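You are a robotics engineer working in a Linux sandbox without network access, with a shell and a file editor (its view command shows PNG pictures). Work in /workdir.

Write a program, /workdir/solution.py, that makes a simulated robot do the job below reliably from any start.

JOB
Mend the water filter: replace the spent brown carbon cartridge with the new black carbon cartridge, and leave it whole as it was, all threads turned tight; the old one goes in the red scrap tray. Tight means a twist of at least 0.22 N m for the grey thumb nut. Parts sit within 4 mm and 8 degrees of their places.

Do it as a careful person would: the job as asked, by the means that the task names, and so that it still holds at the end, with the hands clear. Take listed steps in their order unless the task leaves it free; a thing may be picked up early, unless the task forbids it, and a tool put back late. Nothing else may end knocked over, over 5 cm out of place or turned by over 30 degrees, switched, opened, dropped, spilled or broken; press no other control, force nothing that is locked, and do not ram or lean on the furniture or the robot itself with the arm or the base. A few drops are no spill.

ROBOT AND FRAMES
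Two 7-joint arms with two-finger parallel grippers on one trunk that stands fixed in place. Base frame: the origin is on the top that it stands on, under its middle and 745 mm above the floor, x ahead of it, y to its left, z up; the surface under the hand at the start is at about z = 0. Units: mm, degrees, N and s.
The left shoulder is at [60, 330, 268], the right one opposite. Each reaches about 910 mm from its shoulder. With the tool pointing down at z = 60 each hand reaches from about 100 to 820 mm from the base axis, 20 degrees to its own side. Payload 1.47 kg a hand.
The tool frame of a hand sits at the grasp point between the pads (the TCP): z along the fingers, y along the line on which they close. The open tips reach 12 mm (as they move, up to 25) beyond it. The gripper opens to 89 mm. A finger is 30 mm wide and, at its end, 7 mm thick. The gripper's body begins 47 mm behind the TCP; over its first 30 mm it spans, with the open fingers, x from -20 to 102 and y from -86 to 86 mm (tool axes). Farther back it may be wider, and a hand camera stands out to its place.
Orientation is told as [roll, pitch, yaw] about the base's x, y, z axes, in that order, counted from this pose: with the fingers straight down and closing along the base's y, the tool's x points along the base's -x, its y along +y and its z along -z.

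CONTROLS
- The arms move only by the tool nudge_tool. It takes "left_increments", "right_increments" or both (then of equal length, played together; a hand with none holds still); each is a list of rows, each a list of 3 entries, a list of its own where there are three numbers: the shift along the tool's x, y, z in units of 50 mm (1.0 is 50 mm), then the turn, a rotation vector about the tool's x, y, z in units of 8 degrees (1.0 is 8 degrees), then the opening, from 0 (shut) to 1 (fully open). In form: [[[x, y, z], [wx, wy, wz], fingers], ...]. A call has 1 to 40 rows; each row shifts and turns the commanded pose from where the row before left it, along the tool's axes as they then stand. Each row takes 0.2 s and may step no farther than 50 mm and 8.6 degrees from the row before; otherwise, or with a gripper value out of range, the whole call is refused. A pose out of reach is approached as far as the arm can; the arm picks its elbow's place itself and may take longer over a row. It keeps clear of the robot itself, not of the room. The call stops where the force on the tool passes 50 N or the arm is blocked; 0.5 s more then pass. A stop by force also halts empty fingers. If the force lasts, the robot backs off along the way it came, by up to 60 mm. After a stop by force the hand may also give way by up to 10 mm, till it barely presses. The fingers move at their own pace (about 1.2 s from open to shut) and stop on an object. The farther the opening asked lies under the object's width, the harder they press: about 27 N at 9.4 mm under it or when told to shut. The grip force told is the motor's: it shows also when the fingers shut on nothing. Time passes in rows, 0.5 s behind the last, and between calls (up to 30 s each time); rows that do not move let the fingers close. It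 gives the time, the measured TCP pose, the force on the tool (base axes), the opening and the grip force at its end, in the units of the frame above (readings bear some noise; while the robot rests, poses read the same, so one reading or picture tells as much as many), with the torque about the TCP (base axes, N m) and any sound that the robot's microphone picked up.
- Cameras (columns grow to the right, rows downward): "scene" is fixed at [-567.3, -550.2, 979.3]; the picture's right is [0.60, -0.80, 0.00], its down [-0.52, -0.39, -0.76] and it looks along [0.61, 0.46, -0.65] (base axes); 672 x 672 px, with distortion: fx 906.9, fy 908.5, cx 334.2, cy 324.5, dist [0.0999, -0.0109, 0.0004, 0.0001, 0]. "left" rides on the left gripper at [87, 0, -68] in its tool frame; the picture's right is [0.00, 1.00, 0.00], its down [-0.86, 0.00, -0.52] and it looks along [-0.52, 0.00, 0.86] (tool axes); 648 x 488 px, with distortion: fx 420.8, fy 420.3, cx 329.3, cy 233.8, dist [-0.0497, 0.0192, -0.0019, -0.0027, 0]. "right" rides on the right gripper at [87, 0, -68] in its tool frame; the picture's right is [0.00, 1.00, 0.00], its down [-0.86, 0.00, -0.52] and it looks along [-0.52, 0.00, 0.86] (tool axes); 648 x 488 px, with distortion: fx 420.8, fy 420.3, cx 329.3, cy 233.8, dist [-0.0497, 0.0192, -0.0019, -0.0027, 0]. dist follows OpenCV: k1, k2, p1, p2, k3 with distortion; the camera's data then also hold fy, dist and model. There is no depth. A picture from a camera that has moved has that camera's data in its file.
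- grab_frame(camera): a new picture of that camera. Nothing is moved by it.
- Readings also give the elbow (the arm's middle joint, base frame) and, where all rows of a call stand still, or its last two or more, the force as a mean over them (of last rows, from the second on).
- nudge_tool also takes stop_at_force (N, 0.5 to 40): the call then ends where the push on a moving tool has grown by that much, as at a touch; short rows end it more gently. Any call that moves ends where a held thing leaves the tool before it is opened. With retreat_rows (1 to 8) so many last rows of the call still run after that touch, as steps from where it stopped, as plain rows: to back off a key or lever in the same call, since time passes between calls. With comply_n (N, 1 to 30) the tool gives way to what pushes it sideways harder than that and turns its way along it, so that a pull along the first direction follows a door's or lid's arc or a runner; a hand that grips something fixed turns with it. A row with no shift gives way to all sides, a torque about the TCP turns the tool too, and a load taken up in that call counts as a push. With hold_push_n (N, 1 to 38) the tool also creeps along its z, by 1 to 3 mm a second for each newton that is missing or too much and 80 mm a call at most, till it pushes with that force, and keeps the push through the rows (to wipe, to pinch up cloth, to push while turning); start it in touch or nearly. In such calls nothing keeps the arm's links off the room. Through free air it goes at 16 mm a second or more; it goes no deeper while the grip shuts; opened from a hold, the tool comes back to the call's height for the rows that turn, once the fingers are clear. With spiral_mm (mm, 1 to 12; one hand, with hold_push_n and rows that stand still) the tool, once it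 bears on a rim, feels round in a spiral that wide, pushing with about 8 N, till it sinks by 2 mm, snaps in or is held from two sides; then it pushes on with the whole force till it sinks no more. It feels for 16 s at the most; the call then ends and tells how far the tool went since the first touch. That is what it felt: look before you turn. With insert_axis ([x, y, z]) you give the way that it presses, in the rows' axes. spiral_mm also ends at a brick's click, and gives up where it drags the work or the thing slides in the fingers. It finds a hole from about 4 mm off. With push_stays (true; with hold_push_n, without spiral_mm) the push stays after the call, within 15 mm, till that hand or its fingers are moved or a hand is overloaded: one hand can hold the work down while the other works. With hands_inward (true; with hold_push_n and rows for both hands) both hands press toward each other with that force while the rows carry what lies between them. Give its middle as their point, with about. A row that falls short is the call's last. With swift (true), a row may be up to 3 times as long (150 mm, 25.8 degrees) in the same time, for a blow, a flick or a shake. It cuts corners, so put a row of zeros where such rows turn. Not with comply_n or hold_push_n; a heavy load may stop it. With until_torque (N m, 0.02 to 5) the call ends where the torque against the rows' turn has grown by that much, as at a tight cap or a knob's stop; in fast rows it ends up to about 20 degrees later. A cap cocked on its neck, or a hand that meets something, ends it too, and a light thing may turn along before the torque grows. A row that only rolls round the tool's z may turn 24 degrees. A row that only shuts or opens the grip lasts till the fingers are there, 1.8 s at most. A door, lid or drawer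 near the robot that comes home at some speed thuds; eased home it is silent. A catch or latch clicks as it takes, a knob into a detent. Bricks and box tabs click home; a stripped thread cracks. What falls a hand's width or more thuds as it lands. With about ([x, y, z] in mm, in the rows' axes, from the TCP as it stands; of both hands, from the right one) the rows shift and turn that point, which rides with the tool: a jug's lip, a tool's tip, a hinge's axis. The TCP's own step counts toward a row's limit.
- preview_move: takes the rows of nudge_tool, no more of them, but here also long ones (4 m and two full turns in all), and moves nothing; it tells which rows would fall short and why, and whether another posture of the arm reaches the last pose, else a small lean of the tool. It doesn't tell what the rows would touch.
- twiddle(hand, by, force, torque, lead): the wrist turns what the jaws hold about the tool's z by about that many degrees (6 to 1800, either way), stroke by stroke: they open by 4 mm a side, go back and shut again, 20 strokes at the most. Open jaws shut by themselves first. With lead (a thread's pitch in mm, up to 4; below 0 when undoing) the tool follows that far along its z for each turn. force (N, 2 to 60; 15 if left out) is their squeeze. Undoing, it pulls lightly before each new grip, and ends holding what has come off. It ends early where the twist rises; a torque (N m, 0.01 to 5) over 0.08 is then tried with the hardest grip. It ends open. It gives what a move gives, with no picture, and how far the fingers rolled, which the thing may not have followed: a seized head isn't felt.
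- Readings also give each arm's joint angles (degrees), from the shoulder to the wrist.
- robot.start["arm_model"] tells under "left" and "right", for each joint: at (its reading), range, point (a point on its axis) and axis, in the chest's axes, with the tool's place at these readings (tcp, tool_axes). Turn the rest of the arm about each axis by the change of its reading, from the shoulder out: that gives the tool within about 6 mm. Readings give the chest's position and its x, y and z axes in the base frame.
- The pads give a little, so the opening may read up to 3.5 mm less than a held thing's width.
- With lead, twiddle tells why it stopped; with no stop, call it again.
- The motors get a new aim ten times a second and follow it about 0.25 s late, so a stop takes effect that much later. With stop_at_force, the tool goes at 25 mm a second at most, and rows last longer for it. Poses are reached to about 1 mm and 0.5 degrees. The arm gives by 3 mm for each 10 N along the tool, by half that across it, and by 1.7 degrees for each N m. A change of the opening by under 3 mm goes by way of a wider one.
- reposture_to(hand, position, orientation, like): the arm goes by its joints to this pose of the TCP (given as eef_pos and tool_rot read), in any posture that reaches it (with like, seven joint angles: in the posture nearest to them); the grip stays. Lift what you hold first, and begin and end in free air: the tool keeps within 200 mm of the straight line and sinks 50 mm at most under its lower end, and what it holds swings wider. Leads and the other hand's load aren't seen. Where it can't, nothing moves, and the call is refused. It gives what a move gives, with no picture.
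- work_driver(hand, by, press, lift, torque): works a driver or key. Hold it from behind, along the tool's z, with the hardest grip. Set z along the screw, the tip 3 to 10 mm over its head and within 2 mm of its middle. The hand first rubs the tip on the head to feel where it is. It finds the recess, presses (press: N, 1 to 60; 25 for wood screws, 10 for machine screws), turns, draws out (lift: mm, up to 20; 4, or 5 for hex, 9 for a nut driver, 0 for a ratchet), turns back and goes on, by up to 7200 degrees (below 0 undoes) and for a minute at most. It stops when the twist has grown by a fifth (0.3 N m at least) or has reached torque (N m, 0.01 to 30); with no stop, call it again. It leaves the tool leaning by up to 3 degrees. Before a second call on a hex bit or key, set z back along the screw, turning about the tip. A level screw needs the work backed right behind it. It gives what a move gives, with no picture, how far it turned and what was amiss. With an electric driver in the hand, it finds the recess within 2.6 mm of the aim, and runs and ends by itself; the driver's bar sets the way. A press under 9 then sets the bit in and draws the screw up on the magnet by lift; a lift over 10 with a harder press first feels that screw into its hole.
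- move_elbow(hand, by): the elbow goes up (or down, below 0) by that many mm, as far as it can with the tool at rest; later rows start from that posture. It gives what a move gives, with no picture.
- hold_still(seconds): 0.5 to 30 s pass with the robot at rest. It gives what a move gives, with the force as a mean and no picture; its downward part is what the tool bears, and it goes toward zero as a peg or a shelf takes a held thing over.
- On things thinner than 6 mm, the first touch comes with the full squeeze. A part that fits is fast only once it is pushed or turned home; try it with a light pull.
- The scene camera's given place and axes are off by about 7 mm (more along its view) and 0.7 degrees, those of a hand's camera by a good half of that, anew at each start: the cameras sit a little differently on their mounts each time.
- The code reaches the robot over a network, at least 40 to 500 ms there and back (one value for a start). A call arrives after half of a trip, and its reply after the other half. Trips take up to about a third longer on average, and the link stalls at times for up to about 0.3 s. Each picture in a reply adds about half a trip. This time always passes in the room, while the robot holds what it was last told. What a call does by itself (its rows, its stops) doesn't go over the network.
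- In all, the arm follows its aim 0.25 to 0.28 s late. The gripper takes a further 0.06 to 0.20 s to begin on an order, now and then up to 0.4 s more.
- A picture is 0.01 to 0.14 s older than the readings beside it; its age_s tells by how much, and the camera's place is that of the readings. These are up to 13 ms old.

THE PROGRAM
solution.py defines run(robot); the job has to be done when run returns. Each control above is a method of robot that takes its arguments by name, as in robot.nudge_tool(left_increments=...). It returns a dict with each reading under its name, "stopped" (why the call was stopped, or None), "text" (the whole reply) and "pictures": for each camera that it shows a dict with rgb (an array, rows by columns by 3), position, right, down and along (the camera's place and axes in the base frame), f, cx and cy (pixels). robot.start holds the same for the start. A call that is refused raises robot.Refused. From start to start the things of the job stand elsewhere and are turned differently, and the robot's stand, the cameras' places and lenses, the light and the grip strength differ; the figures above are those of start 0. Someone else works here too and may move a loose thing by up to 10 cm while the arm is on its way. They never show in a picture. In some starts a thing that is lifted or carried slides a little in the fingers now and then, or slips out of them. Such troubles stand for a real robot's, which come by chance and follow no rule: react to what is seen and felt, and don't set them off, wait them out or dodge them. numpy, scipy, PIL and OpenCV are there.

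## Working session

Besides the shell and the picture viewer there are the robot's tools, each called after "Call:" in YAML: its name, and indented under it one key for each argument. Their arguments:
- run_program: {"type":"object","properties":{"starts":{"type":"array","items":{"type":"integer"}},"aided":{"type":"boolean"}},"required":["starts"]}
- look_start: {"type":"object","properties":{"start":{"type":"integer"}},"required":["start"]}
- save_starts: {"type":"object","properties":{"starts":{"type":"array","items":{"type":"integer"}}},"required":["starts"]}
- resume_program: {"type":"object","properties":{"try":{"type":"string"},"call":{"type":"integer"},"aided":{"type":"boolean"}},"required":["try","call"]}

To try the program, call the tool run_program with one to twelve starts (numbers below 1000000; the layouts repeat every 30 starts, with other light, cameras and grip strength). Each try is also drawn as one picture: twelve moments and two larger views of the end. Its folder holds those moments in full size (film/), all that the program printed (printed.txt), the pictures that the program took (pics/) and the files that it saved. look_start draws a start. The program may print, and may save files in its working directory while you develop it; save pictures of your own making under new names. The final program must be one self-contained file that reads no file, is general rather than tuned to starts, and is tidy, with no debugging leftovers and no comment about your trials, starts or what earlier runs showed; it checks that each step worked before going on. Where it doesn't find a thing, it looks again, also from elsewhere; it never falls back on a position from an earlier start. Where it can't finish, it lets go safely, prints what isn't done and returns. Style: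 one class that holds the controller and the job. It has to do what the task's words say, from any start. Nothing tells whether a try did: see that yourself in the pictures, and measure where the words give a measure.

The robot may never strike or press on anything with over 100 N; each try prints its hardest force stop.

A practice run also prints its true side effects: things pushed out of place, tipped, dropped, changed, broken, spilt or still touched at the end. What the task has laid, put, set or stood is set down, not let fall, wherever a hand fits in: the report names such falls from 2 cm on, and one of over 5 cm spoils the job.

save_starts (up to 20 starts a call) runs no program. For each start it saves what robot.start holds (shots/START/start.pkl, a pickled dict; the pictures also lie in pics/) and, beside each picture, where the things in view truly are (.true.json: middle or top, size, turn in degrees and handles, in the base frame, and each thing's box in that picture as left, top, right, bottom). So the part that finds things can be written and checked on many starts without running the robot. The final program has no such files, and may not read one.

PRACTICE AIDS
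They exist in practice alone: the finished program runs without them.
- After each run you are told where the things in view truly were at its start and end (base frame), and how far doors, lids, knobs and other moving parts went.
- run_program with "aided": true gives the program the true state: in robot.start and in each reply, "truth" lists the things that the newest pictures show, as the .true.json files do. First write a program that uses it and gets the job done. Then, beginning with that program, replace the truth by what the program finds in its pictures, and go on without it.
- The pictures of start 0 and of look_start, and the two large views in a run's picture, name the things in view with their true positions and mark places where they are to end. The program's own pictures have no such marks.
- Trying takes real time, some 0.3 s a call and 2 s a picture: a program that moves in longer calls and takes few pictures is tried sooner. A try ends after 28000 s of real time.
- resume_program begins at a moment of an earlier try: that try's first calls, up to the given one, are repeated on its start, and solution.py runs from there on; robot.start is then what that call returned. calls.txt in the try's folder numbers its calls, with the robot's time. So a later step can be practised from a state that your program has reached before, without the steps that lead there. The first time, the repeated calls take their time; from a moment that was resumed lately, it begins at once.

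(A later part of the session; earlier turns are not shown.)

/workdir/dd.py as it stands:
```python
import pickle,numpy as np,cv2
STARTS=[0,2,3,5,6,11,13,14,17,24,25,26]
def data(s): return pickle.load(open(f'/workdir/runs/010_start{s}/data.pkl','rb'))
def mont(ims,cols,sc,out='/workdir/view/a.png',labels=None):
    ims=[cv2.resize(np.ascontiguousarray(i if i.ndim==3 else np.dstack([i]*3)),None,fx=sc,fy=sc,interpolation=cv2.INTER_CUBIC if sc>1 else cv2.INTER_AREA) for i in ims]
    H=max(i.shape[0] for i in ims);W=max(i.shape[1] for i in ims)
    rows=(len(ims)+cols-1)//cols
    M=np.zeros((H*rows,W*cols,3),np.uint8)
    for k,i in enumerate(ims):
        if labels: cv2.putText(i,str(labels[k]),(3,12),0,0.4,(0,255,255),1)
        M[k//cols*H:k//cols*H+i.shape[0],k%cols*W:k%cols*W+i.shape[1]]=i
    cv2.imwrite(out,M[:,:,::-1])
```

```bash
cd /workdir && cat dev.py; cat lg.sh; cat ev.py
```

```text
# ================= development wrapper =================
import pickle, time, os, traceback
DEV = {}
class Proxy:
    def __init__(s, robot, log):
        s.r = robot; s.log = log; s.start = robot.start; s.Refused = robot.Refused; s.n = DEV.get('call', 0); s.truth = {}; s.seen = {}; s.t0 = time.time(); s.pic = None
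    def __getattr__(s, name):
        f = getattr(s.r, name)
        def call(**kw):
            s.n += 1
            short = {k: (len(v) if k.endswith('increments') else v) for k, v in kw.items() if k not in ('camera', 'like', 'orientation', 'insert_axis')}
            try: l = f(**kw)
            except s.Refused as e:
                s.log('%d %s %s REFUSED %s' % (s.n, name, short, e)); raise
            if name == 'grab_frame':
                s.pic = s.n; s.truth = {t['name']: t for t in l.get('truth') or []}
                s.log('%d photo' % s.n)
                for k, t in [i for i in s.truth.items() if 'centre' in i[1]]:
                    if k in s.seen and k.endswith(('tray', 'base', 'leaflet')) and np.linalg.norm(np.subtract(t['centre'], s.seen[k])) > 4: s.log('  MOVED', k, s.seen[k], t['centre'])
                    s.seen[k] = t['centre']
                return l
            if name == 'preview_move':
                if 'every row' not in l['text']: s.log('%d preview %s' % (s.n, l['text'][:260].replace('\n', ' ')))
                return l
            skip = ('left_', 'right_', 'chest', 'clock', 'right joints', 'left joints', 'head', 'stops so far')
            ex = ' | '.join(t[:220] for t in l['text'].split('\n') if t and not t.startswith(skip))
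            s.log('%d t=%.0f/%.0f %s %s p%s r%s F%s T%s w%s q%s %s' % (s.n, l['clock'], time.time() - s.t0, name[:5], ' '.join('%s=%s' % (k[:7], v) for k, v in short.items()), l['right_eef_pos'], [round(v) for v in l['right_tool_rot']], l['right_ft_force'], l['right_ft_torque'][2], l['right_gripper_width'], [round(v) for v in l['right_joint angles']], ex))
            return l
        return call
TRUE = dict(blue='blue mineral cartridge', old='spent brown carbon cartridge', new='new black carbon cartridge', spacer='orange spacer disc', pleated='white pleated cartridge', housing='clear filter housing', nut='grey thumb nut', cap='yellow end cap')
STATE = ('seats', 'pose', 'opening', 'mount', 'ground', 'axis', 'spout', 'tray', 'stack', 'lying', 'held')
class Dev(FilterRepair):
    def __init__(s, robot):
        s.file = open('log.txt', 'w'); s.events = []; s.done = 0
        super().__init__(Proxy(robot, s.log))
    def log(s, *a):
        print(*a, file=s.file); s.file.flush()
    def true(s, name):
        t = s.robot.truth.get(TRUE[name])
        return None if t is None else np.array(t['centre']) - PARTS[name].height / 2 * UP
    def true_axis(s):
        t = s.robot.truth.get('water filter base')
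        return None if t is None else np.r_[(np.array(t['centre']) - 11.5 * toward(t['yaw'] + 90))[:2], 0]
    def record(s, kind, **kw):
        s.events.append(dict(kind=kind, pic=s.robot.pic, truth=s.robot.truth, reading={k: v for k, v in s.reading.items() if k.startswith('right')}, state=pickle.loads(pickle.dumps({k: getattr(s, k) for k in STATE if k != 'ground'})), **kw))
        pickle.dump(s.events, open('events.pkl', 'wb'))
    def find_part(s, view, name, guess, radius):
        s.record('part', name=name, guess=guess, radius=radius)
        p = super().find_part(view, name, guess, radius); t = s.true(name)
        s.log('  PART', name, None if p is None else p.round(1), 'true', t, 'guess', guess.round(1), 'tilt', (s.robot.truth.get(TRUE[name]) or {}).get('tilt'), 'q', max([(round(float(a), 2), round(float(b), 2)) for _, a, b in getattr(s, 'debug', []) if np.ndim(_) == 1] if isinstance(getattr(s, 'debug', 0), list) else [], default=None))
        if DEV.get('help') and t is not None and radius < 100 and np.linalg.norm(t - guess) < radius and (p is None or np.linalg.norm(p - t) > 2.5):
            s.log('  HELPED'); p = t
        return p
    def find_filter(s, view, radius=130):
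        s.record('filter')
        p = super().find_filter(view, radius); t = s.true('blue')
        s.log('  FILTER', s.stack[-1], None if p is None else p.round(1), 'blue', t, 'base', (s.robot.truth.get('water filter base') or {}).get('centre'), (s.robot.truth.get('water filter base') or {}).get('yaw'))
        if DEV.get('help') and t is not None and (p is None or np.linalg.norm((p - t)[:2]) > 4):
            s.log('  HELPED'); p = t * (1, 1, 0)
        return p
    def measure_hold(s, view):
        s.record('hold'); n = s.held.name; a = s.foot()
        super().measure_hold(view); t = s.true(n)
        s.log('  HOLD', n, 'prior', a.round(1), 'fit', s.foot().round(1), 'true', t, 'tilt', (s.robot.truth.get(TRUE[n]) or {}).get('tilt'), 'lean', s.carrying_lean().round(1), np.round(s.debug[1:], 2))
    def recover(s, name):
        s.log('  SLIP', name, s.pose.round())
        pickle.dump(dict({k: getattr(s, k) for k in STATE}, done=s.done, call=s.robot.n, slipped=name), open('slip%d.pkl' % s.robot.n, 'wb'))
        super().recover(name)
    def find_tray(s, view):
        s.record('tray'); p = super().find_tray(view); s.log('  TRAY', None if p is None else p.round(1), (s.robot.truth.get('red scrap tray') or {}).get('centre')); return p
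    def set_down(s, place, colour):
        ok = super().set_down(place, colour)
        if not ok: s.log('  NOSET', place.round(), colour)
        return ok
    def reachable(s, poses):
        ok = super().reachable(poses)
        if not ok: s.log('     to', poses[-1].round())
        return ok
    def filter_in_place(s, view):
        s.record('inplace'); ok = super().filter_in_place(view); s.log('  INPLACE', ok)
        return ok or bool(DEV.get('help'))
    def fit(s, views, sections, model, spread, *a):
        x, sup = super().fit(views, sections, model, spread, *a)
        if len(x) > 2 or spread[0] == 1: s.log('   fit', x.round(2), sup.round(2).tolist())
        return x, sup
    def survey(s):
        if 'state' in DEV: return
        super().survey(); s.log('  SURVEY axis', s.axis.round(1), 'spout', s.spout, 'tray', s.tray.round(), 'new', s.lying['new'].round(1))
    def make_room(s):
        if 'state' in DEV:
            st = pickle.load(open(DEV['state'], 'rb')); s.done = st.pop('done'); st.pop('call'); s.__dict__.update(st); return
        super().make_room()
    def steps(s):
        st = super().steps()
        return st[pickle.load(open(DEV['state'], 'rb'))['done']:] if 'state' in DEV else st
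    def transfer(s, name, deliver):
        s.log('=== STEP', s.done, name, deliver.__name__, 'call', s.robot.n)
        pickle.dump(dict({k: getattr(s, k) for k in STATE}, done=s.done, call=s.robot.n), open('state%d.pkl' % s.done, 'wb'))
        super().transfer(name, deliver); s.done += 1
        if s.done == DEV.get('until'): raise RuntimeError('dev stop')
def run(robot):
    d = Dev(robot)
    try: d.work()
    except Exception:
        d.log(traceback.format_exc()); print(traceback.format_exc()[-600:])
#!/bin/bash
# lg.sh run from to [width]
awk -v a=$2 -v b=$3 '{ if ($1 ~ /^[0-9]+$/) n=$1; if (n>=a && n<=b) print }' $1/log.txt | grep -v ' photo$' | sed -E 's/nudge right_i=//; s/stopped in row ([0-9]+) \(right hand\): the force on the tool changed.*/TOUCH/; s/right hand would fall short: //; s/, /,/g' | tr -s ' ' | cut -c1-${4:-170}
import pickle,glob,json,copy,sys,importlib
from main import *
from dd import mont
import geo
TRUE = dict(blue='blue mineral cartridge', old='spent brown carbon cartridge', new='new black carbon cartridge', spacer='orange spacer disc', pleated='white pleated cartridge', housing='clear filter housing', nut='grey thumb nut', cap='yellow end cap')
def events(run,kinds=None):
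    for e in pickle.load(open(f'{run}/events.pkl','rb')):
        if kinds and e['kind'] not in kinds: continue
        e['run']=run; yield e
def picfile(run,n):
    calls=[int(l.split()[0]) for l in open(run+'/log.txt') if l.strip().endswith(' photo')]
    fs=sorted(glob.glob(run+'/pics/*_right.png'),key=lambda f:int(f.split('/')[-1].split('_')[0]))
    return fs[len(fs)-len(calls)+calls.index(n)]
def setup(e):
    j=FilterRepair(SimpleNamespace(start=e['reading'])); j.__dict__.update(copy.deepcopy(e['state']))
    try: j.ground=pickle.load(open(e['run']+'/state0.pkl','rb'))['ground']
    except Exception:
        g=sorted(glob.glob(e['run']+'/state*.pkl'))
        if g: j.ground=pickle.load(open(g[0],'rb'))['ground']
    p=geo.load(picfile(e['run'],e['pic'])); v=j.developed(p); v.rgb=p['rgb']
    return j,v
def true(e,n):
    t=e['truth'].get(TRUE[n]); return None if t is None else np.array(t['centre'])-PARTS[n].height/2*UP
def draw(j,v,items,box=None,gain=True,sc=2):
    im=v.rgb
    if gain: im=np.uint8(255*(im/255)**.7)
    im=cv2.resize(im,None,fx=sc,fy=sc,interpolation=cv2.INTER_CUBIC); allp=[]
    for rings,o,R,col in items:
        P,N=j.outline(v,rings,o,R,j.mount); uv=j.project(v,o+P@R.T); allp.append(uv)
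        for a in uv: cv2.circle(im,tuple((a*sc+(sc-1)/2).round().astype(int)),1,col,-1)
    if box:
        c=np.vstack(allp).mean(0); c=np.clip(c,np.array(box)/2,v.size-np.array(box)/2); x0,y0=((c-np.array(box)/2)*sc).astype(int); im=im[y0:y0+box[1]*sc,x0:x0+box[0]*sc]
    return im
```

Call:
run_program:
  starts: [73,77,65,55,56,40,39,42]
  aided: true

```text
start 73: the program ran to its end; ended at 667 s after 544 calls; force stops 0; side effects: none; picture: runs/016_start73/film.png
truly, at the start (base frame, mm): water filter base middle [175.0, 54.0, 91.0], turned -125.0 degrees; blue mineral cartridge middle [166.0, 60.0, 47.0], turned -125.0 degrees; new black carbon cartridge middle [25.0, -198.0, 15.0], turned 137.0 degrees; orange spacer disc middle [166.0, 60.0, 98.0], turned -125.0 degrees; white pleated cartridge middle [166.0, 60.0, 119.0], turned -125.0 degrees; clear filter housing middle [166.0, 60.0, 94.0], turned -125.0 degrees; grey thumb nut middle [166.0, 60.0, 163.0], turned -125.0 degrees; yellow end cap middle [166.0, 60.0, 180.0], turned -125.0 degrees; spent brown carbon cartridge middle [166.0, 60.0, 77.0], turned -125.0 degrees; purifier scrap top [213.0, 261.0, 4.0], turned -81.0 degrees; water filter leaflet middle [438.0, 119.0, 133.0], turned -84.0 degrees; red scrap tray middle [213.0, 261.0, 6.0], turned -81.0 degrees; green tray middle [224.0, -144.0, 6.0], turned -97.0 degrees
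truly, at the end (base frame, mm): water filter base middle [175.0, 54.0, 91.0], turned -124.0 degrees; blue mineral cartridge middle [166.0, 60.0, 47.0], turned -124.0 degrees; new black carbon cartridge middle [166.0, 60.0, 77.0], turned 29.0 degrees; orange spacer disc middle [166.0, 61.0, 98.0], turned -118.0 degrees; white pleated cartridge middle [166.0, 60.0, 119.0], turned -118.0 degrees; clear filter housing middle [166.0, 61.0, 94.0], turned -124.0 degrees; grey thumb nut middle [166.0, 60.0, 163.0], turned -131.0 degrees; yellow end cap middle [166.0, 60.0, 180.0], turned -117.0 degrees; spent brown carbon cartridge middle [213.0, 261.0, 19.0], turned -144.0 degrees; purifier scrap top [213.0, 261.0, 4.0], turned -81.0 degrees; water filter leaflet middle [438.0, 119.0, 133.0], turned -84.0 degrees; red scrap tray middle [213.0, 261.0, 6.0], turned -81.0 degrees; green tray middle [224.0, -144.0, 6.0], turned -97.0 degrees
The filter is mended.

start 77: the program ran to its end; ended at 323 s after 234 calls; force stops 0; side effects: none; picture: runs/016_start77/film.png
truly, at the start (base frame, mm): water filter base middle [170.0, -38.0, 91.0], turned -63.0 degrees; blue mineral cartridge middle [160.0, -43.0, 47.0], turned -63.0 degrees; new black carbon cartridge middle [48.0, -216.0, 15.0], turned 135.0 degrees; orange spacer disc middle [160.0, -43.0, 98.0], turned -63.0 degrees; white pleated cartridge middle [160.0, -43.0, 119.0], turned -63.0 degrees; clear filter housing middle [160.0, -43.0, 94.0], turned -63.0 degrees; grey thumb nut middle [160.0, -43.0, 163.0], turned -63.0 degrees; yellow end cap middle [160.0, -43.0, 180.0], turned -63.0 degrees; spent brown carbon cartridge middle [160.0, -43.0, 77.0], turned -63.0 degrees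; purifier scrap top [220.0, 228.0, 4.0], turned -92.0 degrees; water filter leaflet middle [407.0, 21.0, 133.0], turned -88.0 degrees; green tray middle [219.0, -265.0, 6.0], turned -89.0 degrees; red scrap tray middle [220.0, 228.0, 6.0], turned -92.0 degrees
truly, at the end (base frame, mm): water filter base middle [170.0, -38.0, 91.0], turned -63.0 degrees; blue mineral cartridge middle [159.0, -43.0, 47.0], turned -63.0 degrees; new black carbon cartridge middle [48.0, -216.0, 15.0], turned 135.0 degrees; orange spacer disc middle [201.0, -153.0, 6.0], turned -152.0 degrees; white pleated cartridge middle [232.0, -391.0, 15.0], turned -23.0 degrees; clear filter housing middle [376.0, -296.0, 62.0], turned -128.0 degrees; grey thumb nut middle [120.0, 103.0, 7.0], turned -51.0 degrees; yellow end cap middle [200.0, 73.0, 8.0], turned -63.0 degrees; spent brown carbon cartridge middle [228.0, 211.0, 19.0], turned 129.0 degrees; purifier scrap top [220.0, 228.0, 4.0], turned -92.0 degrees; water filter leaflet middle [407.0, 21.0, 133.0], turned -88.0 degrees; green tray middle [219.0, -265.0, 6.0], turned -89.0 degrees; red scrap tray middle [220.0, 228.0, 6.0], turned -92.0 degrees
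Stopped: the hand cannot get at the black cartridge. Not done: fit the black cartridge; fit the orange spacer; fit the white cartridge; fit the housing; fit the thumb nut; fit the end cap.

start 65: the program ran to its end; ended at 633 s after 413 calls; force stops 0; side effects: none; picture: runs/016_start65/film.png
truly, at the start (base frame, mm): water filter base middle [170.0, 11.0, 91.0], turned -157.0 degrees; blue mineral cartridge middle [166.0, 22.0, 47.0], turned -157.0 degrees; new black carbon cartridge middle [283.0, -292.0, 19.0], turned -30.0 degrees; clear filter housing middle [166.0, 22.0, 94.0], turned -157.0 degrees; grey thumb nut middle [166.0, 22.0, 163.0], turned -157.0 degrees; yellow end cap middle [166.0, 22.0, 180.0], turned -157.0 degrees; purifier scrap top [274.0, 239.0, 4.0], turned -101.0 degrees; water filter leaflet middle [495.0, 50.0, 133.0], turned -90.0 degrees; green tray middle [252.0, -262.0, 6.0], turned -88.0 degrees; red scrap tray middle [274.0, 239.0, 6.0], turned -101.0 degrees
truly, at the end (base frame, mm): water filter base middle [170.0, 11.0, 91.0], turned -157.0 degrees; blue mineral cartridge middle [166.0, 22.0, 47.0], turned -156.0 degrees; new black carbon cartridge middle [165.0, 22.0, 77.0], turned 33.0 degrees; clear filter housing middle [166.0, 22.0, 94.0], turned -156.0 degrees; grey thumb nut middle [166.0, 22.0, 163.0], turned -165.0 degrees; yellow end cap middle [166.0, 22.0, 180.0], turned -155.0 degrees; spent brown carbon cartridge middle [274.0, 240.0, 19.0], turned 70.0 degrees; purifier scrap top [274.0, 239.0, 4.0], turned -101.0 degrees; red scrap tray middle [274.0, 239.0, 6.0], turned -101.0 degrees; water filter leaflet middle [495.0, 50.0, 133.0], turned -90.0 degrees; green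 tray middle [252.0, -262.0, 6.0], turned -88.0 degrees
The filter is mended.

start 55: the program ran to its end; ended at 785 s after 445 calls; force stops 0; side effects: none; picture: runs/016_start55/film.png
truly, at the start (base frame, mm): water filter base middle [32.0, -163.0, 91.0], turned -110.0 degrees; blue mineral cartridge middle [21.0, -159.0, 47.0], turned -110.0 degrees; new black carbon cartridge middle [196.0, -195.0, 15.0], turned 115.0 degrees; orange spacer disc middle [21.0, -159.0, 98.0], turned -110.0 degrees; white pleated cartridge middle [21.0, -159.0, 119.0], turned -110.0 degrees; clear filter housing middle [21.0, -159.0, 94.0], turned -110.0 degrees; grey thumb nut middle [21.0, -159.0, 163.0], turned -110.0 degrees; yellow end cap middle [21.0, -159.0, 180.0], turned -110.0 degrees; spent brown carbon cartridge middle [21.0, -159.0, 77.0], turned -110.0 degrees; purifier scrap top [218.0, 103.0, 4.0], turned -99.0 degrees; water filter leaflet middle [428.0, -67.0, 133.0], turned -90.0 degrees; red scrap tray middle [218.0, 103.0, 6.0], turned -99.0 degrees; green tray middle [214.0, -311.0, 6.0], turned -94.0 degrees
truly, at the end (base frame, mm): water filter base middle [32.0, -164.0, 91.0], turned -110.0 degrees; blue mineral cartridge middle [21.0, -160.0, 47.0], turned -110.0 degrees; new black carbon cartridge middle [21.0, -160.0, 77.0], turned -157.0 degrees; orange spacer disc middle [21.0, -160.0, 98.0], turned -142.0 degrees; white pleated cartridge middle [21.0, -160.0, 119.0], turned -51.0 degrees; clear filter housing middle [22.0, -160.0, 94.0], turned -112.0 degrees; grey thumb nut middle [22.0, -160.0, 163.0], turned -175.0 degrees; yellow end cap middle [22.0, -160.0, 180.0], turned -162.0 degrees; spent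 brown carbon cartridge middle [218.0, 103.0, 19.0], turned -178.0 degrees; purifier scrap top [218.0, 103.0, 4.0], turned -99.0 degrees; green tray middle [214.0, -311.0, 6.0], turned -94.0 degrees; red scrap tray middle [218.0, 103.0, 6.0], turned -99.0 degrees; water filter leaflet middle [428.0, -67.0, 133.0], turned -90.0 degrees
the orange spacer slipped out of the fingers
The filter is mended.

start 56: the program ran to its end; ended at 355 s after 319 calls; force stops 0; side effects: none; picture: runs/016_start56/film.png
truly, at the start (base frame, mm): water filter base middle [174.0, 35.0, 91.0], turned -39.0 degrees; blue mineral cartridge middle [167.0, 26.0, 47.0], turned -39.0 degrees; new black carbon cartridge middle [27.0, -199.0, 15.0], turned -83.0 degrees; clear filter housing middle [167.0, 26.0, 94.0], turned -39.0 degrees; grey thumb nut middle [167.0, 26.0, 163.0], turned -39.0 degrees; yellow end cap middle [167.0, 26.0, 180.0], turned -39.0 degrees; spent brown carbon cartridge middle [167.0, 26.0, 77.0], turned -39.0 degrees; purifier scrap top [211.0, 240.0, 4.0], turned -90.0 degrees; water filter leaflet middle [412.0, 127.0, 133.0], turned -85.0 degrees; red scrap tray middle [211.0, 240.0, 6.0], turned -90.0 degrees
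truly, at the end (base frame, mm): water filter base middle [173.0, 34.0, 91.0], turned -36.0 degrees; blue mineral cartridge middle [166.0, 24.0, 47.0], turned -36.0 degrees; new black carbon cartridge middle [23.0, -168.0, 15.0], turned -90.0 degrees; orange spacer disc middle [106.0, -105.0, 6.0], turned -81.0 degrees; white pleated cartridge middle [202.0, -328.0, 15.0], turned -49.0 degrees; clear filter housing middle [375.0, -184.0, 62.0], turned -81.0 degrees; grey thumb nut middle [88.0, 135.0, 7.0], turned 39.0 degrees; yellow end cap middle [249.0, -73.0, 8.0], turned -134.0 degrees; spent brown carbon cartridge middle [189.0, 239.0, 19.0], turned -82.0 degrees; purifier scrap top [211.0, 240.0, 4.0], turned -90.0 degrees; green tray middle [220.0, -194.0, 6.0], turned -96.0 degrees
the orange spacer slipped out of the fingers
Stopped: there is no free place for the black cartridge. Not done: fit the black cartridge; fit the orange spacer; fit the white cartridge; fit the housing; fit the thumb nut; fit the end cap.

start 40: the program ran to its end; ended at 743 s after 472 calls; force stops 0; side effects: none; picture: runs/016_start40/film.png
truly, at the start (base frame, mm): water filter base middle [142.0, 36.0, 91.0], turned -84.0 degrees; blue mineral cartridge middle [130.0, 35.0, 47.0], turned -84.0 degrees; new black carbon cartridge middle [164.0, -138.0, 15.0], turned 112.0 degrees; orange spacer disc middle [130.0, 35.0, 98.0], turned -84.0 degrees; white pleated cartridge middle [130.0, 35.0, 119.0], turned -84.0 degrees; clear filter housing middle [130.0, 35.0, 94.0], turned -84.0 degrees; grey thumb nut middle [130.0, 35.0, 163.0], turned -84.0 degrees; yellow end cap middle [130.0, 35.0, 180.0], turned -84.0 degrees; spent brown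 carbon cartridge middle [130.0, 35.0, 77.0], turned -84.0 degrees; purifier scrap top [271.0, 282.0, 4.0], turned -86.0 degrees; water filter leaflet middle [502.0, 33.0, 133.0], turned -91.0 degrees; green tray middle [274.0, -180.0, 6.0], turned -96.0 degrees; red scrap tray middle [271.0, 282.0, 6.0], turned -86.0 degrees
truly, at the end (base frame, mm): water filter base middle [142.0, 36.0, 91.0], turned -85.0 degrees; blue mineral cartridge middle [131.0, 34.0, 47.0], turned -85.0 degrees; new black carbon cartridge middle [131.0, 34.0, 77.0], turned 109.0 degrees; orange spacer disc middle [132.0, 34.0, 98.0], turned -107.0 degrees; white pleated cartridge middle [131.0, 34.0, 119.0], turned -86.0 degrees; clear filter housing middle [131.0, 35.0, 94.0], turned -86.0 degrees; grey thumb nut middle [131.0, 34.0, 163.0], turned -2.0 degrees; yellow end cap middle [131.0, 34.0, 180.0], turned -85.0 degrees; spent brown carbon cartridge middle [272.0, 281.0, 19.0], turned -142.0 degrees; purifier scrap top [271.0, 282.0, 4.0], turned -86.0 degrees; green tray middle [274.0, -180.0, 6.0], turned -96.0 degrees; red scrap tray middle [271.0, 282.0, 6.0], turned -86.0 degrees; water filter leaflet middle [502.0, 33.0, 133.0], turned -91.0 degrees
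The filter is mended.

start 39: the program ran to its end; ended at 637 s after 464 calls; force stops 0; side effects: none; picture: runs/016_start39/film.png
truly, at the start (base frame, mm): water filter base middle [192.0, 68.0, 91.0], turned -108.0 degrees; blue mineral cartridge middle [181.0, 72.0, 47.0], turned -108.0 degrees; orange spacer disc middle [181.0, 72.0, 98.0], turned -108.0 degrees; white pleated cartridge middle [181.0, 72.0, 119.0], turned -108.0 degrees; clear filter housing middle [181.0, 72.0, 94.0], turned -108.0 degrees; grey thumb nut middle [181.0, 72.0, 163.0], turned -108.0 degrees; yellow end cap middle [181.0, 72.0, 180.0], turned -108.0 degrees; spent brown carbon cartridge middle [181.0, 72.0, 77.0], turned -108.0 degrees; purifier scrap top [230.0, 283.0, 4.0], turned -100.0 degrees; water filter leaflet middle [442.0, 80.0, 133.0], turned -96.0 degrees; red scrap tray middle [230.0, 283.0, 6.0], turned -100.0 degrees
truly, at the end (base frame, mm): water filter base middle [192.0, 67.0, 91.0], turned -109.0 degrees; blue mineral cartridge middle [182.0, 71.0, 47.0], turned -109.0 degrees; new black carbon cartridge middle [181.0, 72.0, 77.0], turned 99.0 degrees; orange spacer disc middle [182.0, 71.0, 98.0], turned -98.0 degrees; white pleated cartridge middle [181.0, 71.0, 119.0], turned -119.0 degrees; clear filter housing middle [181.0, 71.0, 94.0], turned -109.0 degrees; grey thumb nut middle [182.0, 71.0, 163.0], turned 104.0 degrees; yellow end cap middle [182.0, 71.0, 180.0], turned -108.0 degrees; spent brown carbon cartridge middle [228.0, 282.0, 19.0], turned -147.0 degrees; purifier scrap top [230.0, 283.0, 4.0], turned -100.0 degrees; water filter leaflet middle [442.0, 80.0, 133.0], turned -96.0 degrees; red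 scrap tray middle [230.0, 283.0, 6.0], turned -100.0 degrees; green tray middle [175.0, -215.0, 6.0], turned -84.0 degrees
The filter is mended.

start 42: the program ran to its end; ended at 683 s after 433 calls; force stops 0; side effects: none; picture: runs/016_start42/film.png
truly, at the start (base frame, mm): water filter base middle [215.0, -22.0, 91.0], turned -116.0 degrees; blue mineral cartridge middle [205.0, -17.0, 47.0], turned -116.0 degrees; new black carbon cartridge middle [32.0, -159.0, 15.0], turned -152.0 degrees; orange spacer disc middle [205.0, -17.0, 98.0], turned -116.0 degrees; white pleated cartridge middle [205.0, -17.0, 119.0], turned -116.0 degrees; clear filter housing middle [205.0, -17.0, 94.0], turned -116.0 degrees; grey thumb nut middle [205.0, -17.0, 163.0], turned -116.0 degrees; yellow end cap middle [205.0, -17.0, 180.0], turned -116.0 degrees; spent brown carbon cartridge middle [205.0, -17.0, 77.0], turned -116.0 degrees; water filter leaflet middle [474.0, 67.0, 133.0], turned -98.0 degrees; green tray middle [228.0, -243.0, 6.0], turned -89.0 degrees; red scrap tray middle [263.0, 234.0, 6.0], turned -91.0 degrees
truly, at the end (base frame, mm): water filter base middle [215.0, -22.0, 91.0], turned -116.0 degrees; blue mineral cartridge middle [205.0, -17.0, 47.0], turned -116.0 degrees; new black carbon cartridge middle [204.0, -17.0, 77.0], turned -57.0 degrees; orange spacer disc middle [204.0, -17.0, 98.0], turned -119.0 degrees; white pleated cartridge middle [205.0, -17.0, 119.0], turned -166.0 degrees; clear filter housing middle [205.0, -16.0, 94.0], turned -119.0 degrees; grey thumb nut middle [205.0, -17.0, 163.0], turned -131.0 degrees; yellow end cap middle [205.0, -17.0, 180.0], turned -117.0 degrees;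 spent brown carbon cartridge middle [262.0, 234.0, 19.0], turned -14.0 degrees; water filter leaflet middle [474.0, 67.0, 133.0], turned -98.0 degrees; green tray middle [228.0, -243.0, 6.0], turned -89.0 degrees; red scrap tray middle [263.0, 234.0, 6.0], turned -91.0 degrees
truly, parts that move: brown carton left bottom flap turns from 90 (shut) to 0 (open) degrees: 0 at the start, 0 to 0 on the way, 0 at the end; brown carton front bottom flap turns from 90 (shut) to 0 (open) degrees: 0 at the start, 0 to 0 on the way, 0 at the end; brown carton back bottom flap turns from 90 (shut) to 0 (open) degrees: 0 at the start, 0 to 0 on the way, 0 at the end; brown carton right bottom flap turns from 90 (shut) to 0 (open) degrees: -0 at the start, -0 to -0 on the way, -0 at the end
The filter is mended.
```

```bash
cd /workdir && for r in runs/016_*; do echo "#### $r"; grep -nE 'leant on|hardest press|SLIP|MOVED|NOSET|INPLACE False| None|Traceback|REFUSED' $r/log.txt | grep -v 'tilt None' | cut -c1-200 | head -20; echo "previews failed: $(grep -c preview $r/log.txt)"; grep twidd $r/log.txt | cut -c1-400; done
```

```text
#### runs/016_start39
32:  TRAY None [230.0, 283.0, 6.0]
33:  TRAY None [230.0, 283.0, 6.0]
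182:  NOSET [ 88. 168.   0.] wood
190:  NOSET [  72. -152.    0.] wood
227:  TRAY None None
231:  TRAY None None
235:  TRAY [228.4 282.6   4. ] None
275:  PART old None true [228. 282.   4.] guess [227.3 282.9   4. ] tilt 0 q (0.0, 0.0)
279:  PART old None true [228. 282.   4.] guess [227.3 282.9   4. ] tilt 0 q (0.94, 0.1)
333:  INPLACE False
previews failed: 18
432 t=604/1805 twidd hand=right by=32.0 torque=0.3 lead=1.25 p[181.6, 71.3, 183.1] r[0, 0, -123] F[-0.2, 0.3, 1.0] T0.02 w56.2 q[139, -14, -63, 132, -16, 56, 29] fingers rolled: 9.0 | strokes: 2 | stopped: the twist at the wrist rose to the torque asked for
#### runs/016_start40
32:  TRAY None [271.0, 282.0, 6.0]
33:  TRAY None [271.0, 282.0, 6.0]
242:  TRAY None None
246:  TRAY None None
250:  TRAY [271.4 281.    4. ] None
254:  PART old None true [272. 281.   4.] guess [272.4 280.9   4. ] tilt 0 q (0.0, 0.0)
258:  PART old None true [272. 281.   4.] guess [272.4 280.9   4. ] tilt 0 q (0.56, 0.12)
297:  PART spacer None true [ 145. -259.    0.] guess [ 183.  -312.6    0. ] tilt 0 q (0.43, 0.03)
previews failed: 14
440 t=705/2089 twidd hand=right by=32.0 torque=0.3 lead=1.25 p[130.3, 33.7, 181.2] r[0, 0, -137] F[0.6, 0.3, -0.2] T-0.01 w55.8 q[56, -17, 22, 142, 8, 54, 30] fingers rolled: 8.0 | strokes: 2 | stopped: the twist at the wrist rose to the torque asked for
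#### runs/016_start42
32:  TRAY None [263.0, 234.0, 6.0]
33:  TRAY None [263.0, 234.0, 6.0]
previews failed: 24
402 t=643/1919 twidd hand=right by=32.0 torque=0.3 lead=1.25 p[205.2, -16.2, 182.0] r[0, 0, -125] F[0.0, 0.0, 0.7] T-0.01 w56.6 q[38, -23, 26, 146, 12, 56, 0] fingers rolled: 8.0 | strokes: 2 | stopped: the twist at the wrist rose to the torque asked for
#### runs/016_start55
29:  TRAY None [218.0, 103.0, 6.0]
155:  NOSET [ 72. 104.   0.] wood
192:  SLIP spacer [ 300. -100.  325.   55.   -0.]
198:190 t=333/901 nudge right_i=9 p[297.6, -62.3, 116.4] r[-1, -1, -11] F[-0.9, 0.6, -0.5] T-0.01 w74.0 q[-36, 97, 109, 141, -80, 108, -64] the right forearm leant on something, up to 78 N | hardest p
199:191 t=335/906 nudge right_i=9 p[298.7, -98.3, 202.8] r[0, -1, -46] F[0.8, -0.3, 0.8] T-0.03 w74.0 q[-41, 88, 122, 138, -65, 110, -32] hardest press of base, trunk or arm so far: 73 N
200:193 t=340/917 nudge right_i=17 p[296.0, -95.7, 380.5] r[1, 0, -135] F[-0.3, -0.4, -0.9] T-0.01 w74.0 q[-48, 57, 135, 114, -40, 110, 44] hardest press of base, trunk or arm so far: 73 N
201:194 t=344/927 repos hand=right positio=[300.0, -100.0, 380.0] p[300.2, -100.8, 379.8] r[0, 0, -135] F[0.0, -0.6, 0.1] T-0.03 w74.0 q[42, -27, 2, 118, 1, 90, -2] hardest press of base, trunk or arm
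202:196 t=350/941 nudge right_i=23 p[295.7, -62.3, 84.4] r[0, 0, -11] F[-0.6, 0.6, 0.2] T-0.02 w74.0 q[66, -7, -17, 151, -3, 36, -118] hardest press of base, trunk or arm so far: 73 N
203:197 t=350/943 nudge right_i=1 p[295.3, -62.6, 84.2] r[0, 0, -12] F[0.2, 0.5, -0.6] T0.03 w74.0 q[66, -7, -17, 151, -3, 36, -117] hardest press of base, trunk or arm so far: 73 N
206:199 t=352/950 nudge right_i=3 p[295.2, -62.7, 43.1] r[0, 0, -12] F[0.7, -0.4, 0.4] T-0.03 w74.0 q[66, 1, -17, 152, 1, 27, -120] hardest press of base, trunk or arm so far: 73 N
207:200 t=354/953 nudge right_i=4 stop_at=4.0 p[295.9, -62.0, 24.3] r[0, 0, -12] F[0.5, 0.6, 0.2] T-0.04 w74.0 q[65, 5, -16, 152, 3, 23, -122] hardest press of base, trunk or arm so far: 73 N
208:201 t=355/957 nudge right_i=1 p[295.7, -62.2, 24.2] r[0, 0, -12] F[0.5, -1.2, -0.4] T-0.07 w54.5 q[65, 5, -16, 152, 3, 23, -122] hardest press of base, trunk or arm so far: 73 N
209:202 t=357/962 nudge right_i=4 p[296.2, -62.4, 60.6] r[0, 0, -12] F[-0.7, 0.4, -0.7] T-0.01 w54.5 q[65, -2, -16, 152, -1, 31, -119] hardest press of base, trunk or arm so far: 73 N
210:  NOSET [ 168. -440.    0.] wood
211:204 t=360/972 nudge right_i=8 p[265.1, -23.3, 64.1] r[0, 0, -14] F[-0.3, 0.3, 0.1] T0.01 w54.5 q[72, -1, -15, 149, -1, 32, -110] hardest press of base, trunk or arm so far: 73 N
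212:205 t=361/975 nudge right_i=1 p[265.0, -23.6, 63.6] r[0, 0, -14] F[-0.9, 0.0, -0.2] T0.02 w54.5 q[72, -1, -15, 150, -1, 32, -110] hardest press of base, trunk or arm so far: 73 N
215:207 t=362/983 nudge right_i=3 p[264.5, -24.0, 38.8] r[0, 0, -14] F[-1.0, 0.5, -0.6] T0.04 w54.1 q[71, 4, -15, 150, 2, 27, -111] hardest press of base, trunk or arm so far: 73 N
216:208 t=364/989 nudge right_i=6 stop_at=4.0 p[264.8, -24.0, 28.4] r[0, 0, -14] F[-0.2, 0.2, 1.1] T0.03 w54.1 q[71, 6, -14, 150, 3, 25, -112] hardest press of base, trunk or arm so far: 73 N | stoppe
217:209 t=365/992 nudge right_i=1 p[264.8, -24.0, 28.4] r[0, 0, -14] F[-0.2, 0.4, 0.7] T-0.03 w72.5 q[71, 6, -14, 150, 3, 25, -112] hardest press of base, trunk or arm so far: 73 N
218:210 t=367/994 nudge right_i=3 p[264.2, -23.8, 58.8] r[0, 0, -14] F[0.8, -0.1, -0.2] T0.01 w72.5 q[71, 0, -14, 150, 0, 30, -110] hardest press of base, trunk or arm so far: 73 N
previews failed: 10
405 t=732/2215 twidd hand=right by=32.0 torque=0.3 lead=1.25 p[21.7, -159.8, 180.8] r[0, 0, -69] F[-0.9, 0.4, 1.0] T-0.02 w54.8 q[93, -68, 9, 170, 8, 78, -17] hardest press of base, trunk or arm so far: 73 N | fingers rolled: 9.0 | strokes: 2 | stopped: the twist at the wrist rose to the torque asked for
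#### runs/016_start56
32:  TRAY None [211.0, 240.0, 6.0]
33:  TRAY None [211.0, 240.0, 6.0]
193:  SLIP spacer [168.  26. 222.  53.  35.]
325:  NOSET [  88. -200.    0.] wood
342:  NOSET [ 392. -344.    0.] wood
359:  NOSET [ 312. -344.    0.] wood
368:  NOSET [ 456. -344.    0.] wood
385:  NOSET [296. -88.   0.] wood
previews failed: 60
#### runs/016_start65
32:  TRAY None [274.0, 239.0, 6.0]
33:  TRAY None [274.0, 239.0, 6.0]
191:  NOSET [104. 136.   0.] wood
previews failed: 5
381 t=594/1790 twidd hand=right by=32.0 torque=0.3 lead=1.25 p[166.2, 21.8, 181.4] r[0, 0, -118] F[-0.2, 0.5, 0.4] T0.02 w54.9 q[30, -22, 41, 141, 17, 57, -3] fingers rolled: 9.0 | strokes: 2 | stopped: the twist at the wrist rose to the torque asked for
#### runs/016_start73
32:  TRAY None [213.0, 261.0, 6.0]
33:  TRAY None [213.0, 261.0, 6.0]
277:  NOSET [ 72. 152.   0.] wood
405:  TRAY None None
409:  TRAY None None
413:  TRAY [212.8 261.5   4. ] None
451:  PART old None true [213. 261.   4.] guess [213.  260.8   4. ] tilt 0 q (0.0, 0.0)
455:  PART old None true [213. 261.   4.] guess [213.  260.8   4. ] tilt 0 q (0.51, 0.28)
468:  PART new None true [  15. -145.    0.] guess [  25.6 -197.1    0. ] tilt 0 q (0.23, 0.14)
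previews failed: 111
512 t=616/2069 twidd hand=right by=32.0 torque=0.3 lead=1.25 p[165.9, 59.5, 180.1] r[0, 1, -117] F[0.3, 0.2, 0.2] T0.03 w54.7 q[-20, 48, 107, 132, -49, 73, 50] fingers rolled: 8.0 | strokes: 2 | stopped: the twist at the wrist rose to the torque asked for
#### runs/016_start77
32:  TRAY None [220.0, 228.0, 6.0]
33:  TRAY None [220.0, 228.0, 6.0]
previews failed: 17
```

```bash
cd /workdir && ./lg.sh runs/016_start55 150 196 260
```

```text
150 t=260/660 1 p[19.9,-158.8,140.1] r[0,-35,-37] F[0.0,-0.5,0.2] T0.01 w54.1 q[92,-27,28,156,-4,79,-27] 
151 t=263/671 10 p[19.9,-158.6,231.5] r[0,-35,-37] F[0.3,0.6,-0.1] T0.0 w54.1 q[93,-35,24,146,-5,96,-33] 
 NOSET [ 72. 104. 0.] wood
153 t=273/714 40 p[299.6,-98.9,223.3] r[0,0,165] F[0.8,0.2,-0.3] T0.0 w54.1 q[32,-27,11,143,5,64,55] 
154 t=278/738 25 p[100.7,150.4,73.5] r[0,0,127] F[-0.6,0.0,0.2] T-0.02 w54.1 q[48,20,38,125,-18,41,151] right hand out of reach,approached as far as the arm can: row 18 (row 18: the arm would meet the other arm; short by 20.0 mm and 0.0 degrees)
156 t=280/749 8 p[90.8,166.6,77.4] r[0,-35,147] F[0.3,0.2,-0.4] T-0.04 w54.1 q[11,36,66,134,4,20,99] 
157 t=281/752 1 p[90.9,166.5,77.3] r[0,-35,147] F[0.5,0.3,0.0] T0.0 w54.1 q[11,36,66,134,4,20,99] 
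 HOLD pleated prior [ 88.8 168. 41.2] fit [ 87.8 168.6 41.3] true [ 89. 168. 41.] tilt 4 lean 32.1 [0.9 0.57]
159 t=283/763 3 p[90.6,167.3,52.3] r[0,-32,146] F[0.0,-0.4,0.4] T-0.02 w54.1 q[18,36,59,133,2,19,101] 
160 t=285/769 6 stop_at=4.0 p[90.6,167.7,36.1] r[0,-32,146] F[0.8,-0.1,0.5] T0.0 w54.1 q[20,38,56,133,2,17,100] TOUCH
161 t=286/773 1 p[90.6,167.7,36.1] r[0,-32,146] F[-0.5,0.1,0.1] T0.0 w72.1 q[20,38,56,133,2,17,100] 
162 t=287/775 3 p[90.8,166.7,66.2] r[0,-32,146] F[0.6,0.6,-0.7] T0.05 w72.1 q[16,34,62,133,4,20,101] 
=== STEP 4 spacer park call 162
163 preview row 2 (row 2: the arm would meet the other arm; short by 17.0 mm and 0.0 degrees; another posture of the arm reaches the last pose)
 to [ 21. -160. 250. 13. 0.]
165 t=295/792 34 p[22.4,-157.7,250.7] r[0,0,-167] F[0.0,0.0,0.2] T-0.01 w88.6 q[-54,68,166,158,-13,90,107] 
166 t=296/794 1 p[22.5,-157.6,250.7] r[0,0,-167] F[0.6,-0.3,0.0] T-0.02 w88.6 q[-54,68,166,158,-13,90,107] 
 FILTER spacer [ 20.7 -160.4 0. ] blue [ 21. -160. 32.] base [32.0,-164.0,91.0] -110.0
169 t=304/811 30 p[19.4,-157.2,166.8] r[0,-35,-27] F[0.0,0.6,-0.9] T0.0 w74.0 q[2,48,128,152,-36,102,6] 
170 t=305/814 1 p[19.3,-157.1,166.9] r[0,-35,-27] F[0.2,-0.4,-0.4] T0.0 w74.0 q[2,48,128,152,-36,102,6] 
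 PART spacer [ 21.1 -160.7 92. ] true [ 21. -160. 92.] guess [ 20.7 -160.4 92. ] tilt 0 q (0.89,0.76)
172 t=306/819 2 p[19.1,-158.3,141.5] r[0,-35,-27] F[-0.1,-0.4,-0.2] T0.0 w74.0 q[4,45,124,155,-38,97,6] 
173 t=307/821 1 p[18.6,-158.7,140.5] r[0,-35,-27] F[-0.3,0.4,0.4] T0.02 w74.0 q[4,46,124,155,-38,97,6] 
174 t=308/823 1 p[18.8,-158.6,140.5] r[0,-35,-27] F[-0.2,-0.2,0.1] T-0.01 w74.0 q[4,46,124,155,-38,97,6] 
175 t=310/826 4 stop_at=4.0 p[18.9,-159.1,121.1] r[0,-35,-27] F[0.2,-0.6,-0.5] T0.03 w74.0 q[5,44,120,156,-39,93,7] 
176 t=311/830 1 p[18.8,-159.1,121.3] r[0,-35,-27] F[0.9,-0.4,0.2] T0.01 w55.7 q[5,44,121,156,-39,93,7] 
177 t=314/841 11 p[19.3,-158.3,224.9] r[0,-35,-27] F[0.5,1.0,-0.2] T0.0 w55.7 q[2,50,135,146,-30,112,5] 
178 preview row 10 (row 10: the arm would meet the robot's body; short by 27.0 mm and 0.0 degrees; another posture of the arm reaches the last pose)
 to [ 170. -438. 29. 44. 35.]
179 preview row 5,6,7,8,9,10,11,12,13,14,15 (row 5: the arm would meet the robot's body; short by 87.0 mm and 0.0 degrees; another posture of the arm reaches the last pose)
 to [ 170. -438. 29. 44. 35.]
180 preview row 6,12 (row 6: the arm would meet the robot's body; short by 23.0 mm and 2.0 degrees; another posture of the arm reaches the last pose)
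 to [ 170. -438. 29. 44. 35.]
181 preview row 10,14 (row 10: the arm would meet the robot's body; short by 99.0 mm and 0.0 degrees; another posture of the arm reaches the last pose)
 to [ 170. -438. 29. 44. 35.]
183 t=323/878 35 p[300.1,-99.5,325.2] r[0,0,-125] F[0.5,-0.2,-0.2] T0.03 w42.8 q[-37,75,134,122,-51,116,45] heard: thud | stopped in row 33 (right hand): the held thing left the tool; the commanded pose is now the measured one
 SLIP spacer [ 300. -100. 325. 55. -0.]
184 t=324/882 1 p[300.4,-99.6,324.7] r[0,0,-125] F[0.4,-1.2,-0.7] T0.01 w74.4 q[-37,76,134,122,-51,116,45] 
186 t=328/890 15 p[300.2,-100.0,201.4] r[0,0,-46] F[-0.4,-0.2,0.6] T-0.01 w88.8 q[-34,100,126,137,-69,122,-28] 
187 t=329/892 1 p[300.1,-99.9,201.0] r[0,0,-46] F[0.5,-0.1,-0.1] T-0.02 w88.8 q[-34,101,126,138,-69,122,-28] 
 PART spacer [295.1 -62.3 0. ] true [295. -62. 0.] guess [300.1 -99.5 0. ] tilt 0 q (0.96,0.91)
190 t=333/901 9 p[297.6,-62.3,116.4] r[-1,-1,-11] F[-0.9,0.6,-0.5] T-0.01 w74.0 q[-36,97,109,141,-80,108,-64] the right forearm leant on something,up to 78 N | hardest press of base,trunk or arm so far: 73 N | stopped in row 9 (right hand): the arm was blocked
191 t=335/906 9 p[298.7,-98.3,202.8] r[0,-1,-46] F[0.8,-0.3,0.8] T-0.03 w74.0 q[-41,88,122,138,-65,110,-32] hardest press of base,trunk or arm so far: 73 N
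193 t=340/917 17 p[296.0,-95.7,380.5] r[1,0,-135] F[-0.3,-0.4,-0.9] T-0.01 w74.0 q[-48,57,135,114,-40,110,44] hardest press of base,trunk or arm so far: 73 N
194 t=344/927 repos hand=right positio=[300.0,-100.0,380.0] p[300.2,-100.8,379.8] r[0,0,-135] F[0.0,-0.6,0.1] T-0.03 w74.0 q[42,-27,2,118,1,90,-2] hardest press of base,trunk or arm so far: 73 N
196 t=350/941 23 p[295.7,-62.3,84.4] r[0,0,-11] F[-0.6,0.6,0.2] T-0.02 w74.0 q[66,-7,-17,151,-3,36,-118] hardest press of base,trunk or arm so far: 73 N
```

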